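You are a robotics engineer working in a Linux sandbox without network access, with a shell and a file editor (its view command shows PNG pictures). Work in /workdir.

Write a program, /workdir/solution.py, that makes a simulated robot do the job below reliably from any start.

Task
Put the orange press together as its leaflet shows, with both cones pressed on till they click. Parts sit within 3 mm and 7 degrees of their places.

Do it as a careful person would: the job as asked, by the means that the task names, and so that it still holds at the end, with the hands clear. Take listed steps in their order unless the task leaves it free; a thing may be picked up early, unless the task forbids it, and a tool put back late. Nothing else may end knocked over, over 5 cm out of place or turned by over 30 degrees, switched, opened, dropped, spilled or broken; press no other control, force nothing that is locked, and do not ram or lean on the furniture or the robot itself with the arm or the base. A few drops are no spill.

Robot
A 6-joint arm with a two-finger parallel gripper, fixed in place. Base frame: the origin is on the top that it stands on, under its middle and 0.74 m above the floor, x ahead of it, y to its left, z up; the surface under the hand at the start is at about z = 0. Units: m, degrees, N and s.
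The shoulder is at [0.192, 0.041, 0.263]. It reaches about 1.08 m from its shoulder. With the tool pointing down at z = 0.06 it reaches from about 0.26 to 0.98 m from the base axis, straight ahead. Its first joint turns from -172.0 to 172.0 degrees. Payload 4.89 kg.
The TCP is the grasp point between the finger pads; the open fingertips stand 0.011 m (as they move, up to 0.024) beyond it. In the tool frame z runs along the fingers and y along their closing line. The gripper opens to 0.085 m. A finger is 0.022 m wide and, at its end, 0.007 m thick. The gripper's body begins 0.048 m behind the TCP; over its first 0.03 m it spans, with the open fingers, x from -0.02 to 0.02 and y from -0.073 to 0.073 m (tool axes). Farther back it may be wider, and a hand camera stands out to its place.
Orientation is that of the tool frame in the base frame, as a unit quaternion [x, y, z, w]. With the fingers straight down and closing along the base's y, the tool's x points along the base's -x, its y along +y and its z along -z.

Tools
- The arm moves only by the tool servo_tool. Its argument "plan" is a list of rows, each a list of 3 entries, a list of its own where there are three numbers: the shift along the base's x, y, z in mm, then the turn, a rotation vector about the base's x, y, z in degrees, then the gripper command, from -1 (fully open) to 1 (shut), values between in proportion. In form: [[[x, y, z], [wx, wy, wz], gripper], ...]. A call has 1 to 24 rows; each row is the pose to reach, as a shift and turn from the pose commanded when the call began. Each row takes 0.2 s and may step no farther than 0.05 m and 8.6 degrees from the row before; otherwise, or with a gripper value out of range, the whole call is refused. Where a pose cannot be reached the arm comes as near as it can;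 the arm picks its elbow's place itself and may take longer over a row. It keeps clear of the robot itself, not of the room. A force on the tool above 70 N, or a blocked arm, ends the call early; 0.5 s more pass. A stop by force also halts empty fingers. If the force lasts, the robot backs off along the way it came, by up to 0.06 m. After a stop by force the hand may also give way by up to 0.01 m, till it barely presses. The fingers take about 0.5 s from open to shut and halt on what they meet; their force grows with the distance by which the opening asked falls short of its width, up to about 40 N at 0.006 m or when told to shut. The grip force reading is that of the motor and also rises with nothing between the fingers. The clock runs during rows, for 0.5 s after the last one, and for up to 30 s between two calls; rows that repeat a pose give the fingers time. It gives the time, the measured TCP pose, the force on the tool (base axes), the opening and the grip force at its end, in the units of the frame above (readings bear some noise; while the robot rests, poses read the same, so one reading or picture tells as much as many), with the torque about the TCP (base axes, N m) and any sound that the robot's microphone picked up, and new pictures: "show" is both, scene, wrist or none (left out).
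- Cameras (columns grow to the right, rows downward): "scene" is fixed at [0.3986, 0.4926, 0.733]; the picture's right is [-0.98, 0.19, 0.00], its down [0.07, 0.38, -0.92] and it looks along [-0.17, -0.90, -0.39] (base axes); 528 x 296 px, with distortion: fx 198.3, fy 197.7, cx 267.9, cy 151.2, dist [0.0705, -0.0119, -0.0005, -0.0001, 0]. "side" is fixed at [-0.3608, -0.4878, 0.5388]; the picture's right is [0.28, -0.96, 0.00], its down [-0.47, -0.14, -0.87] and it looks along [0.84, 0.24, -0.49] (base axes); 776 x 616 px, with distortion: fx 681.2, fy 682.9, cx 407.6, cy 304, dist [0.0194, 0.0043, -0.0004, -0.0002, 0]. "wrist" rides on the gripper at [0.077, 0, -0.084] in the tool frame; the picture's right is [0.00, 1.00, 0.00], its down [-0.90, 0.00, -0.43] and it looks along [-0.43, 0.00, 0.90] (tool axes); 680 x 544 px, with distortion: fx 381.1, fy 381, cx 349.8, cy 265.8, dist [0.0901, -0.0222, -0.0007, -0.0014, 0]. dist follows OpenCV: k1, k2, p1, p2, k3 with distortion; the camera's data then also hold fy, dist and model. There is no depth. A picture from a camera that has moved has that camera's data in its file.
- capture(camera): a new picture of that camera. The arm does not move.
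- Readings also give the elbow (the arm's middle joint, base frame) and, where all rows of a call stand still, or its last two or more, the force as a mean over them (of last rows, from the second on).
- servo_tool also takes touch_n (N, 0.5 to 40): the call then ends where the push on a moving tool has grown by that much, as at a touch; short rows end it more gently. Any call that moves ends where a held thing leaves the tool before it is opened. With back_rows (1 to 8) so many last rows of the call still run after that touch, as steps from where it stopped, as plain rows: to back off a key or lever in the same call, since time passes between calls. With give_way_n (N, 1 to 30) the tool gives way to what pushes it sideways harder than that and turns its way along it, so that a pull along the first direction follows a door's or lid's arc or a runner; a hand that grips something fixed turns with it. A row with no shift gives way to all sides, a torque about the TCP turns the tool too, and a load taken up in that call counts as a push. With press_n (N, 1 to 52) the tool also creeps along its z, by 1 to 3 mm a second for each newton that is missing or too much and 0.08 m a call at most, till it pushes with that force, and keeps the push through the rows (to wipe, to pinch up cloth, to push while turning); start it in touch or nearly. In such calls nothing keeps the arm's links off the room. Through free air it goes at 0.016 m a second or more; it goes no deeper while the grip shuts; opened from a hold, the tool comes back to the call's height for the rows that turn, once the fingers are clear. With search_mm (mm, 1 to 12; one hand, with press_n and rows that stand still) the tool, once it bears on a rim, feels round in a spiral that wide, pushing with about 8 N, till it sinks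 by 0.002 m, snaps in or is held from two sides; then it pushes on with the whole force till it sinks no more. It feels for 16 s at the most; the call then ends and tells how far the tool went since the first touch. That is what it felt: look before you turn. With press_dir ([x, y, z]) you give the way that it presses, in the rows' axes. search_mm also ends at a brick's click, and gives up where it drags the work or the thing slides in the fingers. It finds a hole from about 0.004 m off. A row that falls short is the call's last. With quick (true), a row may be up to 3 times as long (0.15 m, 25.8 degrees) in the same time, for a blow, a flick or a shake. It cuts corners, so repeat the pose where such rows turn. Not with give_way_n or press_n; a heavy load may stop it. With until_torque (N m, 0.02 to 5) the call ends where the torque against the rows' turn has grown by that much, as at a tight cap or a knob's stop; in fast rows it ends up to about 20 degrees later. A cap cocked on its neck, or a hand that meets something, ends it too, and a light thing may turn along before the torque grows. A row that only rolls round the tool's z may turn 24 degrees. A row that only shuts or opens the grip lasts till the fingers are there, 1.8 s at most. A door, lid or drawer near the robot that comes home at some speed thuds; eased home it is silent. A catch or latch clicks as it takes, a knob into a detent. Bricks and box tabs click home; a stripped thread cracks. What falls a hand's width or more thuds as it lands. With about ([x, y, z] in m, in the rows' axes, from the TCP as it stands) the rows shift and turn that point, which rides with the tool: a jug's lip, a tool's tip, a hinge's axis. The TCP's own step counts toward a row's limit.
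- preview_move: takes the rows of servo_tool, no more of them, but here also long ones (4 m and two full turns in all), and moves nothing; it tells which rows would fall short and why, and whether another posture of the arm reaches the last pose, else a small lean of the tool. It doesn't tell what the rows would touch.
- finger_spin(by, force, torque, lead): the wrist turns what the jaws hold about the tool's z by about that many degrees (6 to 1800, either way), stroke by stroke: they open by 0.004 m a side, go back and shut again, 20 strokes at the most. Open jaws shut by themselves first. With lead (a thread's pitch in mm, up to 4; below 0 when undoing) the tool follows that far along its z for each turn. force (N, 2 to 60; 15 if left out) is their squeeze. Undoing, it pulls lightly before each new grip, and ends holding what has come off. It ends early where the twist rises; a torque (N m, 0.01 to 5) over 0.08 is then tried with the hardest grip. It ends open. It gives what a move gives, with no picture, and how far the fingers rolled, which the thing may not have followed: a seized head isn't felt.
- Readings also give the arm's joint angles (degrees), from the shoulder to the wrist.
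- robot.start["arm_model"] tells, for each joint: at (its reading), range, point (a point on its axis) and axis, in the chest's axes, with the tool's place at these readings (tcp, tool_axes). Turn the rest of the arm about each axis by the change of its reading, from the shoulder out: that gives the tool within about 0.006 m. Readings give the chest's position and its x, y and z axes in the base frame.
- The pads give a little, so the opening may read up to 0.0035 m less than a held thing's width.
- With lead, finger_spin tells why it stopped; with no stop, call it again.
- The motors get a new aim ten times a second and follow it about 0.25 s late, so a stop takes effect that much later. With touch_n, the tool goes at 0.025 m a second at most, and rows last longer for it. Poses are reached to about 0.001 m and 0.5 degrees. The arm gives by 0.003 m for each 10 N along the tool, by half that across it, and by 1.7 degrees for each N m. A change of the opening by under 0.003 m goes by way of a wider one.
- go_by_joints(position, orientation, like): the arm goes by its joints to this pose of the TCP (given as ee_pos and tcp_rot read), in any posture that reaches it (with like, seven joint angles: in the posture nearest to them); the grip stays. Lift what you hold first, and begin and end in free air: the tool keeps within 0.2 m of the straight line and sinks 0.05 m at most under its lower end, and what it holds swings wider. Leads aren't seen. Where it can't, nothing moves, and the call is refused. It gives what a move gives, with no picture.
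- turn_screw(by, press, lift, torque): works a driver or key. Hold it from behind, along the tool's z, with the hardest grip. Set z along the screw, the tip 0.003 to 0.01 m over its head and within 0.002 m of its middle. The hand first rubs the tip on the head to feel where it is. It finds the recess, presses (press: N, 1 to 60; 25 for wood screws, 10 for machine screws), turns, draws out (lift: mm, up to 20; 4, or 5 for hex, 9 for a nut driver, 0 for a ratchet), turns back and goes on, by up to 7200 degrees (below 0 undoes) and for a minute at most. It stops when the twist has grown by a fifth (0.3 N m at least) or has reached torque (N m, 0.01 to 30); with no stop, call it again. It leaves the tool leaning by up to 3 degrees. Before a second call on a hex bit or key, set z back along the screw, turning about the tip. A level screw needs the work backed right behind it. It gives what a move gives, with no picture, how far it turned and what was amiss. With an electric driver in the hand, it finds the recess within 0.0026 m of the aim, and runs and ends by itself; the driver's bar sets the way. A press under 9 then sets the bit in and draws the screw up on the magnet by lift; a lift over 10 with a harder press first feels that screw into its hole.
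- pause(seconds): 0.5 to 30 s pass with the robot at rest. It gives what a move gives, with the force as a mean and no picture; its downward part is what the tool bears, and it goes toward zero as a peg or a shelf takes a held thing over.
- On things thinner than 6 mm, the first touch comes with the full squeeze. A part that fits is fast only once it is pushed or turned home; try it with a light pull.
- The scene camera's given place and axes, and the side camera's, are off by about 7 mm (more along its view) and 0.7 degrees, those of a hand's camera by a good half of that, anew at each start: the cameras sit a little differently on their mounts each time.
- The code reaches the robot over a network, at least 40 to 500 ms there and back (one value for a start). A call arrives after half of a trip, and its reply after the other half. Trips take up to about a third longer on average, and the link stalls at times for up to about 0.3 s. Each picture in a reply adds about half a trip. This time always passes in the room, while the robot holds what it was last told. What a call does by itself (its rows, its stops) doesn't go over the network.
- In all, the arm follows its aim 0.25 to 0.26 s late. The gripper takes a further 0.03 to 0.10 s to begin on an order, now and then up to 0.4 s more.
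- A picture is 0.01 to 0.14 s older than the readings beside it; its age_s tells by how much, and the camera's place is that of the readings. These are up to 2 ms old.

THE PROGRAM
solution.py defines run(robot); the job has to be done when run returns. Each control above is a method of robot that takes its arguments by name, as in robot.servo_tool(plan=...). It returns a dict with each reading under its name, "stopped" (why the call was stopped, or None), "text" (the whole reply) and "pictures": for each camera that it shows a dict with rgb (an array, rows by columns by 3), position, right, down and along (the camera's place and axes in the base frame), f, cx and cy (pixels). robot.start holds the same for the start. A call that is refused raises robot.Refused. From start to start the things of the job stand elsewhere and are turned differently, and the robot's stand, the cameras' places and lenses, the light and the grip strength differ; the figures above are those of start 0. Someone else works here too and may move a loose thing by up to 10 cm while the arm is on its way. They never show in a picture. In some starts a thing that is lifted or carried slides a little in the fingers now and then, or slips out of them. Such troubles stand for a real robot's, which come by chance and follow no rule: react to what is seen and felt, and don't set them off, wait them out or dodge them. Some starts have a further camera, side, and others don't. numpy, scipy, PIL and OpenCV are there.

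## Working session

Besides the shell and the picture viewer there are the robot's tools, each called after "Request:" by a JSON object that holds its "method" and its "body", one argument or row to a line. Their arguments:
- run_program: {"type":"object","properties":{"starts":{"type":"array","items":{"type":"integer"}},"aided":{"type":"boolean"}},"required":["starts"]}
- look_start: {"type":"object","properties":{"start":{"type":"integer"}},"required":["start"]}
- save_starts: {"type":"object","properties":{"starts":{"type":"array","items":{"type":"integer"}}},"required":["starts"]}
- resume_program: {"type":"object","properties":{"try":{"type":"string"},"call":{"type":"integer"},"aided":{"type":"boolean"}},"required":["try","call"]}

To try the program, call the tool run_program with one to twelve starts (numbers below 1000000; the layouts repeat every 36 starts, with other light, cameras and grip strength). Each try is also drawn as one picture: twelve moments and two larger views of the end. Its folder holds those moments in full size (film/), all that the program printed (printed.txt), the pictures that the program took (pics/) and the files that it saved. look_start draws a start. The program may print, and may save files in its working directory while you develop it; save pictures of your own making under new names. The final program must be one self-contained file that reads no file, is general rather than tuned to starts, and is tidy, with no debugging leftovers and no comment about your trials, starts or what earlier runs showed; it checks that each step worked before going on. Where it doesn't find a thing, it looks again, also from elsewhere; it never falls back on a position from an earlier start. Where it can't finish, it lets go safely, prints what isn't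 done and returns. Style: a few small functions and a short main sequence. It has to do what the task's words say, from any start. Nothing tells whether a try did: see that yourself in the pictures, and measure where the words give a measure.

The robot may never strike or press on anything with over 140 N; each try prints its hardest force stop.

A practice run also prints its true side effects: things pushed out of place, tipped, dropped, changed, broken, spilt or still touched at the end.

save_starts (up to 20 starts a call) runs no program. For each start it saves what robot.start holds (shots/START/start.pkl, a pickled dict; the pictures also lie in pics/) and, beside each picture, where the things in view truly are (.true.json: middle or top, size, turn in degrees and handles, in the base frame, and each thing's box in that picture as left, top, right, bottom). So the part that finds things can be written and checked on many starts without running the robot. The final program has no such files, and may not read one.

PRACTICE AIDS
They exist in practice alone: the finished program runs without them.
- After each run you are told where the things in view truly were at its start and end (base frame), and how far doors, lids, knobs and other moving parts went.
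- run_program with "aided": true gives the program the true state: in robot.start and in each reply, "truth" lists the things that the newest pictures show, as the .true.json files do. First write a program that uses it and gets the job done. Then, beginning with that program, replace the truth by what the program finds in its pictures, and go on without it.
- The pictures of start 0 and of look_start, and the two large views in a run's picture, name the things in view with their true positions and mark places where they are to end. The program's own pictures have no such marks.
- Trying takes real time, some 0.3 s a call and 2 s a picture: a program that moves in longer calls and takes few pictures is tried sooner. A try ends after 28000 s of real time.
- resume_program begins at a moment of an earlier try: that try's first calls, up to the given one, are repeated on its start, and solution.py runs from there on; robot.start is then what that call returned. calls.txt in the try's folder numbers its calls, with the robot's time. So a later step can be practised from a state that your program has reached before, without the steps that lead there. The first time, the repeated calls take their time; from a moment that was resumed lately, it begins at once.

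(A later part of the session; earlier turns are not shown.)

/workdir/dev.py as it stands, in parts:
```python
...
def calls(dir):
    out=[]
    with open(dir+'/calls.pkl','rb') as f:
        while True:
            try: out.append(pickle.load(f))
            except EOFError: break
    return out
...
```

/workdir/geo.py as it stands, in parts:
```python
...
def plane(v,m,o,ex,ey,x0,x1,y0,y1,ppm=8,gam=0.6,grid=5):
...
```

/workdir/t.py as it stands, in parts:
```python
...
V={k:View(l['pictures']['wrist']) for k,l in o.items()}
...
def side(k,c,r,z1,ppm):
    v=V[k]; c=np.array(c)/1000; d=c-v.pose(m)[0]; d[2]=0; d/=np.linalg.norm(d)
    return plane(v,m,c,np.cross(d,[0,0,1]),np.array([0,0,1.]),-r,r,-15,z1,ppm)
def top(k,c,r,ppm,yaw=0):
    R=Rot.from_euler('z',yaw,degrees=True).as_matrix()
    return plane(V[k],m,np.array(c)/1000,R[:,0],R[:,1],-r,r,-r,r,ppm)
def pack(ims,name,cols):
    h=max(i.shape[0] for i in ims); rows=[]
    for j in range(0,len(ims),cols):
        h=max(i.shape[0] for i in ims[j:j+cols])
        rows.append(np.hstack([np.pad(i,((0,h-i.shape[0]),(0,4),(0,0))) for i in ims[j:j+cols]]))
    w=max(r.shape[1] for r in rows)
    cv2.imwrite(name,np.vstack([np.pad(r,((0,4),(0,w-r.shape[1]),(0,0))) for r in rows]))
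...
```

Request:
{"method": "run_program", "body": {
  "starts": [2,4,5,14,18,20,23,27,29,35],
  "aided": true
}}

```text
start 2: the program ran to its end; ended at 143 s after 66 calls; force stops 0; side effects: none; picture: runs/013_start2/film.png
truly, at the start (base frame, m): press motor middle [0.534, -0.342, 0.04], turned -179.0 degrees; juice jug middle [0.539, -0.138, 0.036], turned 80.0 degrees; drive spindle middle [0.366, -0.266, 0.056], turned -180.0 degrees; pulp disc middle [0.875, -0.414, 0.019], turned 180.0 degrees; strainer basket middle [0.341, -0.417, 0.027], turned -180.0 degrees; pulp sweeper middle [0.758, -0.205, 0.021], turned -82.0 degrees; dust cover middle [0.325, -0.166, 0.05], turned 86.0 degrees; small cone middle [0.195, -0.49, 0.029], turned 17.0 degrees; large cone middle [0.928, -0.187, 0.032], turned -136.0 degrees
truly, at the end (base frame, m): press motor middle [0.534, -0.342, 0.04], turned -179.0 degrees; juice jug middle [0.539, -0.138, 0.036], turned 80.0 degrees; drive spindle middle [0.366, -0.266, 0.056], turned -180.0 degrees; pulp disc middle [0.875, -0.414, 0.019], turned 180.0 degrees; strainer basket middle [0.341, -0.417, 0.027], turned -180.0 degrees; pulp sweeper middle [0.758, -0.205, 0.021], turned -82.0 degrees; dust cover middle [0.325, -0.166, 0.05], turned 86.0 degrees; small cone middle [0.195, -0.49, 0.029], turned 17.0 degrees; large cone middle [0.928, -0.187, 0.032], turned -136.0 degrees; parts board middle [0.785, -0.334, 0.004], turned 180.0 degrees; orange press leaflet middle [0.78, -0.575, 0.133], turned 180.0 degrees

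start 4: the program ran to its end; ended at 142 s after 65 calls; force stops 0; side effects: none; picture: runs/013_start4/film.png
truly, at the start (base frame, m): press motor middle [0.525, -0.225, 0.04], turned 5.0 degrees; juice jug middle [0.748, -0.205, 0.044], turned 126.0 degrees; drive spindle middle [0.367, -0.252, 0.056], turned -178.0 degrees; pulp disc middle [0.95, -0.373, 0.018], turned 70.0 degrees; strainer basket middle [0.39, -0.457, 0.027], turned 86.0 degrees; pulp sweeper middle [0.71, -0.419, 0.021], turned -160.0 degrees; dust cover middle [0.187, -0.273, 0.053], turned -178.0 degrees; small cone middle [0.223, -0.5, 0.026], turned -38.0 degrees; large cone middle [0.929, -0.232, 0.034], turned -105.0 degrees; parts board middle [0.27, -0.341, 0.016], turned -178.0 degrees
truly, at the end (base frame, m): press motor middle [0.525, -0.225, 0.04], turned 5.0 degrees; juice jug middle [0.748, -0.205, 0.044], turned 126.0 degrees; drive spindle middle [0.367, -0.252, 0.056], turned -178.0 degrees; pulp disc middle [0.95, -0.373, 0.018], turned 70.0 degrees; strainer basket middle [0.39, -0.457, 0.027], turned 86.0 degrees; pulp sweeper middle [0.71, -0.419, 0.021], turned -160.0 degrees; dust cover middle [0.187, -0.273, 0.053], turned -178.0 degrees; small cone middle [0.223, -0.5, 0.026], turned -38.0 degrees; large cone middle [0.929, -0.232, 0.034], turned -105.0 degrees; parts board middle [0.785, -0.334, 0.004], turned 180.0 degrees; orange press leaflet middle [0.78, -0.575, 0.133], turned 180.0 degrees

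start 5: the program ran to its end; ended at 115 s after 65 calls; force stops 0; side effects: none; picture: runs/013_start5/film.png
truly, at the start (base frame, m): press motor middle [0.485, -0.373, 0.04], turned 87.0 degrees; juice jug middle [0.693, -0.168, 0.042], turned 49.0 degrees; drive spindle middle [0.331, -0.271, 0.056], turned 176.0 degrees; pulp disc middle [0.825, -0.414, 0.019], turned -180.0 degrees; strainer basket middle [0.281, -0.51, 0.026], turned -108.0 degrees; pulp sweeper middle [0.66, -0.419, 0.021], turned -160.0 degrees; dust cover middle [0.151, -0.275, 0.053], turned 176.0 degrees; small cone middle [0.268, -0.355, 0.029], turned -149.0 degrees; large cone middle [0.984, -0.338, 0.026], turned 177.0 degrees; parts board middle [0.226, -0.35, 0.016], turned 176.0 degrees
truly, at the end (base frame, m): press motor middle [0.485, -0.373, 0.04], turned 87.0 degrees; juice jug middle [0.693, -0.168, 0.042], turned 49.0 degrees; drive spindle middle [0.331, -0.271, 0.056], turned 176.0 degrees; pulp disc middle [0.825, -0.414, 0.019], turned -180.0 degrees; strainer basket middle [0.281, -0.51, 0.026], turned -108.0 degrees; pulp sweeper middle [0.66, -0.419, 0.021], turned -160.0 degrees; dust cover middle [0.151, -0.275, 0.053], turned 176.0 degrees; small cone middle [0.268, -0.355, 0.029], turned -149.0 degrees; large cone middle [0.984, -0.338, 0.026], turned 177.0 degrees; parts board middle [0.735, -0.334, 0.004], turned 180.0 degrees; orange press leaflet middle [0.73, -0.575, 0.133], turned 180.0 degrees

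start 14: the program ran to its end; ended at 133 s after 65 calls; force stops 0; side effects: none; picture: runs/013_start14/film.png
truly, at the start (base frame, m): press motor middle [0.53, -0.334, 0.04], turned 180.0 degrees; juice jug middle [0.73, -0.26, 0.044], turned -174.0 degrees; drive spindle middle [0.373, -0.275, 0.056], turned -179.0 degrees; pulp disc middle [0.964, -0.359, 0.018], turned 32.0 degrees; strainer basket middle [0.329, -0.446, 0.027], turned 157.0 degrees; pulp sweeper middle [0.506, -0.484, 0.013], turned -178.0 degrees; dust cover middle [0.273, -0.253, 0.053], turned 172.0 degrees; small cone middle [0.15, -0.505, 0.029], turned 45.0 degrees; large cone middle [0.879, -0.208, 0.034], turned -175.0 degrees
truly, at the end (base frame, m): press motor middle [0.53, -0.334, 0.04], turned 180.0 degrees; juice jug middle [0.793, -0.297, 0.044], turned -174.0 degrees; drive spindle middle [0.373, -0.275, 0.056], turned -179.0 degrees; pulp disc middle [0.964, -0.359, 0.018], turned 32.0 degrees; strainer basket middle [0.329, -0.446, 0.027], turned 157.0 degrees; pulp sweeper middle [0.506, -0.484, 0.013], turned -178.0 degrees; dust cover middle [0.273, -0.253, 0.053], turned 172.0 degrees; small cone middle [0.15, -0.505, 0.029], turned 45.0 degrees; large cone middle [0.879, -0.208, 0.034], turned -175.0 degrees; parts board middle [0.795, -0.324, 0.004], turned -174.0 degrees; orange press leaflet middle [0.813, -0.565, 0.133], turned -174.0 degrees

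start 18: the program ran to its end; ended at 123 s after 65 calls; force stops 0; side effects: none; picture: runs/013_start18/film.png
truly, at the start (base frame, m): press motor middle [0.53, -0.284, 0.04], turned 180.0 degrees; juice jug middle [0.733, -0.13, 0.043], turned 8.0 degrees; drive spindle middle [0.361, -0.22, 0.056], turned -177.0 degrees; pulp disc middle [0.874, -0.362, 0.019], turned -179.0 degrees; strainer basket middle [0.354, -0.44, 0.027], turned -8.0 degrees; pulp sweeper middle [0.695, -0.339, 0.021], turned 142.0 degrees; dust cover middle [0.26, -0.215, 0.053], turned 179.0 degrees; small cone middle [0.147, -0.403, 0.029], turned -141.0 degrees; large cone middle [1.022, -0.236, 0.026], turned 116.0 degrees; parts board middle [0.265, -0.31, 0.016], turned -177.0 degrees
truly, at the end (base frame, m): press motor middle [0.53, -0.284, 0.04], turned 180.0 degrees; juice jug middle [0.733, -0.13, 0.043], turned 8.0 degrees; drive spindle middle [0.361, -0.22, 0.056], turned -177.0 degrees; pulp disc middle [0.874, -0.362, 0.019], turned -179.0 degrees; strainer basket middle [0.354, -0.44, 0.027], turned -8.0 degrees; pulp sweeper middle [0.695, -0.339, 0.021], turned 142.0 degrees; dust cover middle [0.26, -0.215, 0.053], turned 179.0 degrees; small cone middle [0.147, -0.403, 0.029], turned -141.0 degrees; large cone middle [1.022, -0.236, 0.026], turned 116.0 degrees; parts board middle [0.782, -0.284, 0.004], turned -179.0 degrees; orange press leaflet middle [0.783, -0.525, 0.133], turned -179.0 degrees

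start 20: the program ran to its end; ended at 113 s after 65 calls; force stops 0; side effects: none; picture: runs/013_start20/film.png
truly, at the start (base frame, m): press motor middle [0.428, -0.351, 0.04], turned 178.0 degrees; juice jug middle [0.569, -0.155, 0.042], turned -172.0 degrees; drive spindle middle [0.27, -0.267, 0.056], turned -178.0 degrees; pulp disc middle [0.841, -0.355, 0.019], turned -3.0 degrees; strainer basket middle [0.228, -0.461, 0.027], turned 1.0 degrees; pulp sweeper middle [0.658, -0.341, 0.021], turned 8.0 degrees; dust cover middle [0.091, -0.289, 0.053], turned -178.0 degrees; small cone middle [0.071, -0.405, 0.029], turned -86.0 degrees; large cone middle [0.846, -0.237, 0.034], turned 158.0 degrees; parts board middle [0.173, -0.356, 0.016], turned -178.0 degrees
truly, at the end (base frame, m): press motor middle [0.428, -0.351, 0.04], turned 178.0 degrees; juice jug middle [0.569, -0.155, 0.042], turned -172.0 degrees; drive spindle middle [0.27, -0.267, 0.056], turned -178.0 degrees; pulp disc middle [0.841, -0.355, 0.019], turned -3.0 degrees; strainer basket middle [0.228, -0.461, 0.027], turned 1.0 degrees; pulp sweeper middle [0.658, -0.341, 0.021], turned 8.0 degrees; dust cover middle [0.091, -0.289, 0.053], turned -178.0 degrees; small cone middle [0.071, -0.405, 0.029], turned -86.0 degrees; large cone middle [0.846, -0.237, 0.034], turned 158.0 degrees; parts board middle [0.69, -0.327, 0.004], turned -179.0 degrees; orange press leaflet middle [0.689, -0.569, 0.133], turned -179.0 degrees

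start 23: the program ran to its end; ended at 120 s after 66 calls; force stops 0; side effects: none; picture: runs/013_start23/film.png
truly, at the start (base frame, m): press motor middle [0.611, 0.139, 0.04], turned -135.0 degrees; juice jug middle [0.664, 0.413, 0.043], turned -32.0 degrees; drive spindle middle [0.429, 0.093, 0.056], turned -136.0 degrees; pulp disc middle [0.886, 0.465, 0.017], turned -92.0 degrees; strainer basket middle [0.517, -0.033, 0.027], turned -136.0 degrees; pulp sweeper middle [0.793, 0.235, 0.021], turned -150.0 degrees; dust cover middle [0.312, -0.194, 0.05], turned 148.0 degrees; small cone middle [0.354, 0.081, 0.029], turned -71.0 degrees; large cone middle [0.758, 0.537, 0.026], turned -12.0 degrees; parts board middle [0.417, -0.038, 0.016], turned -136.0 degrees
truly, at the end (base frame, m): press motor middle [0.611, 0.139, 0.04], turned -135.0 degrees; juice jug middle [0.664, 0.413, 0.043], turned -32.0 degrees; drive spindle middle [0.429, 0.093, 0.056], turned -136.0 degrees; pulp disc middle [0.886, 0.465, 0.017], turned -92.0 degrees; strainer basket middle [0.517, -0.033, 0.027], turned -136.0 degrees; pulp sweeper middle [0.793, 0.235, 0.021], turned -150.0 degrees; dust cover middle [0.312, -0.194, 0.05], turned 148.0 degrees; small cone middle [0.354, 0.081, 0.029], turned -71.0 degrees; large cone middle [0.758, 0.537, 0.026], turned -12.0 degrees; parts board middle [0.792, 0.317, 0.004], turned -135.0 degrees; orange press leaflet middle [0.96, 0.143, 0.133], turned -135.0 degrees

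start 27: the program ran to its end; ended at 124 s after 65 calls; force stops 0; side effects: none; picture: runs/013_start27/film.png
truly, at the start (base frame, m): press motor middle [0.576, 0.103, 0.04], turned -135.0 degrees; juice jug middle [0.618, 0.354, 0.044], turned -101.0 degrees; drive spindle middle [0.38, 0.06, 0.056], turned -132.0 degrees; pulp disc middle [0.876, 0.29, 0.019], turned -135.0 degrees; strainer basket middle [0.543, -0.157, 0.024], turned -61.0 degrees; pulp sweeper middle [0.763, 0.17, 0.021], turned -115.0 degrees; dust cover middle [0.279, -0.217, 0.051], turned -9.0 degrees; small cone middle [0.46, 0.039, 0.029], turned -135.0 degrees; large cone middle [0.742, 0.464, 0.034], turned 46.0 degrees
truly, at the end (base frame, m): press motor middle [0.576, 0.103, 0.04], turned -135.0 degrees; juice jug middle [0.618, 0.354, 0.044], turned -101.0 degrees; drive spindle middle [0.38, 0.06, 0.056], turned -132.0 degrees; pulp disc middle [0.876, 0.29, 0.019], turned -135.0 degrees; strainer basket middle [0.543, -0.157, 0.024], turned -61.0 degrees; pulp sweeper middle [0.763, 0.17, 0.021], turned -115.0 degrees; dust cover middle [0.279, -0.217, 0.051], turned -9.0 degrees; small cone middle [0.46, 0.039, 0.029], turned -135.0 degrees; large cone middle [0.742, 0.464, 0.034], turned 46.0 degrees; parts board middle [0.756, 0.284, 0.004], turned -135.0 degrees; orange press leaflet middle [0.923, 0.109, 0.133], turned -135.0 degrees

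start 29: the program ran to its end; ended at 120 s after 64 calls; force stops 0; side effects: none; picture: runs/013_start29/film.png
truly, at the start (base frame, m): press motor middle [0.496, -0.024, 0.04], turned -45.0 degrees; juice jug middle [0.239, -0.043, 0.04], turned -143.0 degrees; drive spindle middle [0.532, -0.224, 0.056], turned -43.0 degrees; pulp disc middle [0.247, 0.333, 0.017], turned 137.0 degrees; strainer basket middle [0.754, -0.008, 0.019], turned -136.0 degrees; pulp sweeper middle [0.429, 0.157, 0.021], turned -28.0 degrees; dust cover middle [0.673, -0.337, 0.053], turned -43.0 degrees; small cone middle [0.833, -0.199, 0.029], turned -96.0 degrees; large cone middle [0.344, 0.248, 0.034], turned 74.0 degrees; parts board middle [0.663, -0.231, 0.016], turned -43.0 degrees; parts board middle [0.315, 0.155, 0.004], turned -48.0 degrees
truly, at the end (base frame, m): press motor middle [0.496, -0.024, 0.04], turned -45.0 degrees; juice jug middle [0.239, -0.043, 0.04], turned -143.0 degrees; drive spindle middle [0.532, -0.224, 0.056], turned -43.0 degrees; pulp disc middle [0.247, 0.333, 0.017], turned 137.0 degrees; strainer basket middle [0.754, -0.008, 0.019], turned -136.0 degrees; pulp sweeper middle [0.429, 0.157, 0.021], turned -28.0 degrees; dust cover middle [0.673, -0.337, 0.053], turned -43.0 degrees; small cone middle [0.833, -0.199, 0.029], turned -96.0 degrees; large cone middle [0.344, 0.248, 0.034], turned 74.0 degrees; parts board middle [0.315, 0.155, 0.004], turned -48.0 degrees; orange press leaflet middle [0.497, 0.313, 0.133], turned -48.0 degrees

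start 35: the program ran to its end; ended at 141 s after 66 calls; force stops 0; side effects: none; picture: runs/013_start35/film.png
truly, at the start (base frame, m): press motor middle [0.576, 0.103, 0.04], turned -135.0 degrees; juice jug middle [0.617, 0.319, 0.044], turned -29.0 degrees; drive spindle middle [0.415, 0.039, 0.056], turned -135.0 degrees; pulp disc middle [0.876, 0.291, 0.019], turned -135.0 degrees; strainer basket middle [0.481, -0.114, 0.027], turned -107.0 degrees; pulp sweeper middle [0.763, 0.17, 0.021], turned -115.0 degrees; dust cover middle [0.277, -0.236, 0.05], turned -99.0 degrees; small cone middle [0.377, 0.148, 0.021], turned -43.0 degrees; large cone middle [0.843, 0.416, 0.034], turned 90.0 degrees; parts board middle [0.405, -0.091, 0.016], turned -135.0 degrees
truly, at the end (base frame, m): press motor middle [0.576, 0.103, 0.04], turned -135.0 degrees; juice jug middle [0.617, 0.319, 0.044], turned -29.0 degrees; drive spindle middle [0.415, 0.039, 0.056], turned -135.0 degrees; pulp disc middle [0.876, 0.291, 0.019], turned -135.0 degrees; strainer basket middle [0.481, -0.114, 0.027], turned -107.0 degrees; pulp sweeper middle [0.763, 0.17, 0.021], turned -115.0 degrees; dust cover middle [0.277, -0.236, 0.05], turned -99.0 degrees; small cone middle [0.377, 0.148, 0.021], turned -43.0 degrees; large cone middle [0.843, 0.416, 0.034], turned 90.0 degrees; parts board middle [0.756, 0.284, 0.004], turned -135.0 degrees; orange press leaflet middle [0.923, 0.11, 0.133], turned -135.0 degrees
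```

```bash
cd /workdir && for d in runs/01[23]_start*; do s=${d##*start}; mkdir -p data/$s; cp $d/log/* $d/out.txt data/$s/; done; python3 - <<'E'
import dev,numpy as np
for n,name,k,r,tag in dev.calls('data/14'):
    t=[t['centre'] for t in r.get('truth',[]) if 'jug' in t['name']]
    if t and n>20: print(n,tag,r['time'],r['ee_pos'],t)
from t import *
J=np.array([764.8,-242.5,8]); h=np.radians(-159); ex=np.array([np.cos(h),np.sin(h),0])
pack([side(('small',-90,58),(312.2,-293.4,8),35,70,8),side(('large',0,58),(924,-252,8),35,70,8),side(('spindle',-90,58),(378,-277,8),22,105,7),
 plane(V[('jug',-90,35)],m,J/1000,ex,np.array([0,0,1.]),40,125,-15,90,7),top(('sweeper',-90,8),(717,-425,22),58,6,-159),top(('disc',-90,8),(882,-417,11),62,6,-179)],'a.png',3)
E
```

```text
21  37.8 [0.3473, -0.4079, 0.3224] [[0.73, -0.26, 0.044]]
22 scan 38.9 [0.3477, -0.4076, 0.3223] [[0.73, -0.26, 0.044]]
23  41.2 [0.1032, -0.5011, 0.3163] [[0.73, -0.26, 0.044]]
24 scan 42.3 [0.1039, -0.5009, 0.3163] [[0.73, -0.26, 0.044]]
25  46.5 [0.5279, -0.335, 0.1808] [[0.73, -0.26, 0.044]]
26 motor 48.3 [0.5287, -0.3349, 0.1807] [[0.73, -0.26, 0.044]]
27  51.0 [0.4845, -0.2406, 0.2204] [[0.73, -0.26, 0.044]]
28 motor 52.0 [0.4844, -0.2405, 0.2206] [[0.73, -0.26, 0.044]]
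29  54.3 [0.5476, -0.3476, 0.176] [[0.73, -0.26, 0.044]]
30 motor 55.4 [0.5475, -0.3476, 0.176] [[0.73, -0.26, 0.044]]
31  58.6 [0.5325, -0.3304, 0.1761] [[0.73, -0.26, 0.044]]
32 motor 59.7 [0.5326, -0.3304, 0.1762] [[0.73, -0.26, 0.044]]
33  64.7 [0.2092, -0.4873, 0.1434] [[0.73, -0.26, 0.044]]
34  66.0 [0.1585, -0.4914, 0.1356] [[0.73, -0.26, 0.044]]
35 small 67.0 [0.159, -0.4909, 0.1357] [[0.73, -0.26, 0.044]]
36  70.2 [0.138, -0.4961, 0.1356] [[0.73, -0.26, 0.044]]
37 small 71.2 [0.1371, -0.4964, 0.1353] [[0.73, -0.26, 0.044]]
38  74.0 [0.3308, -0.4285, 0.1336] [[0.73, -0.26, 0.044]]
39 basket 75.0 [0.3304, -0.4286, 0.1335] [[0.73, -0.26, 0.044]]
40  78.2 [0.3146, -0.4423, 0.1345] [[0.73, -0.26, 0.044]]
41 basket 79.3 [0.3147, -0.4422, 0.1344] [[0.73, -0.26, 0.044]]
42  83.0 [0.2776, -0.2384, 0.1598] [[0.73, -0.26, 0.044]]
43 cover 84.0 [0.2777, -0.2385, 0.1599] [[0.73, -0.26, 0.044]]
44  87.5 [0.2571, -0.2495, 0.1596] [[0.73, -0.26, 0.044]]
45 cover 88.6 [0.2572, -0.2494, 0.1596] [[0.73, -0.26, 0.044]]
46  91.7 [0.5068, -0.4673, 0.1202] [[0.73, -0.26, 0.044]]
47 sweeper 92.8 [0.506, -0.4676, 0.1201] [[0.73, -0.26, 0.044]]
48  95.8 [0.4888, -0.482, 0.1197] [[0.73, -0.26, 0.044]]
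49 sweeper 96.9 [0.4886, -0.4819, 0.1193] [[0.73, -0.26, 0.044]]
50  99.8 [0.3694, -0.2593, 0.1625] [[0.73, -0.26, 0.044]]
51 spindle 100.9 [0.3691, -0.2592, 0.1628] [[0.73, -0.26, 0.044]]
52  104.1 [0.3967, -0.2755, 0.1621] [[0.73, -0.26, 0.044]]
53 spindle 105.2 [0.3964, -0.2756, 0.162] [[0.73, -0.26, 0.044]]
54  110.0 [0.9549, -0.3468, 0.1256] [[0.73, -0.26, 0.044]]
55 disc 111.9 [0.9559, -0.3457, 0.126] [[0.73, -0.26, 0.044]]
56  115.0 [0.9503, -0.3634, 0.1244] [[0.73, -0.26, 0.044]]
57 disc 116.1 [0.9503, -0.3634, 0.1242] [[0.73, -0.26, 0.044]]
58  119.2 [0.7399, -0.2452, 0.1507] [[0.793, -0.297, 0.044]]
59 jug 120.2 [0.7403, -0.2452, 0.1505] [[0.793, -0.297, 0.044]]
60  123.3 [0.794, -0.2987, 0.1521] [[0.793, -0.297, 0.044]]
61 jug 124.4 [0.7938, -0.2986, 0.1518] [[0.793, -0.297, 0.044]]
62  127.2 [0.8709, -0.1962, 0.1384] [[0.793, -0.297, 0.044]]
63 large 128.3 [0.871, -0.1963, 0.1385] [[0.793, -0.297, 0.044]]
64  131.4 [0.8978, -0.1979, 0.141] [[0.793, -0.297, 0.044]]
65 large 132.5 [0.8979, -0.198, 0.1412] [[0.793, -0.297, 0.044]]
```

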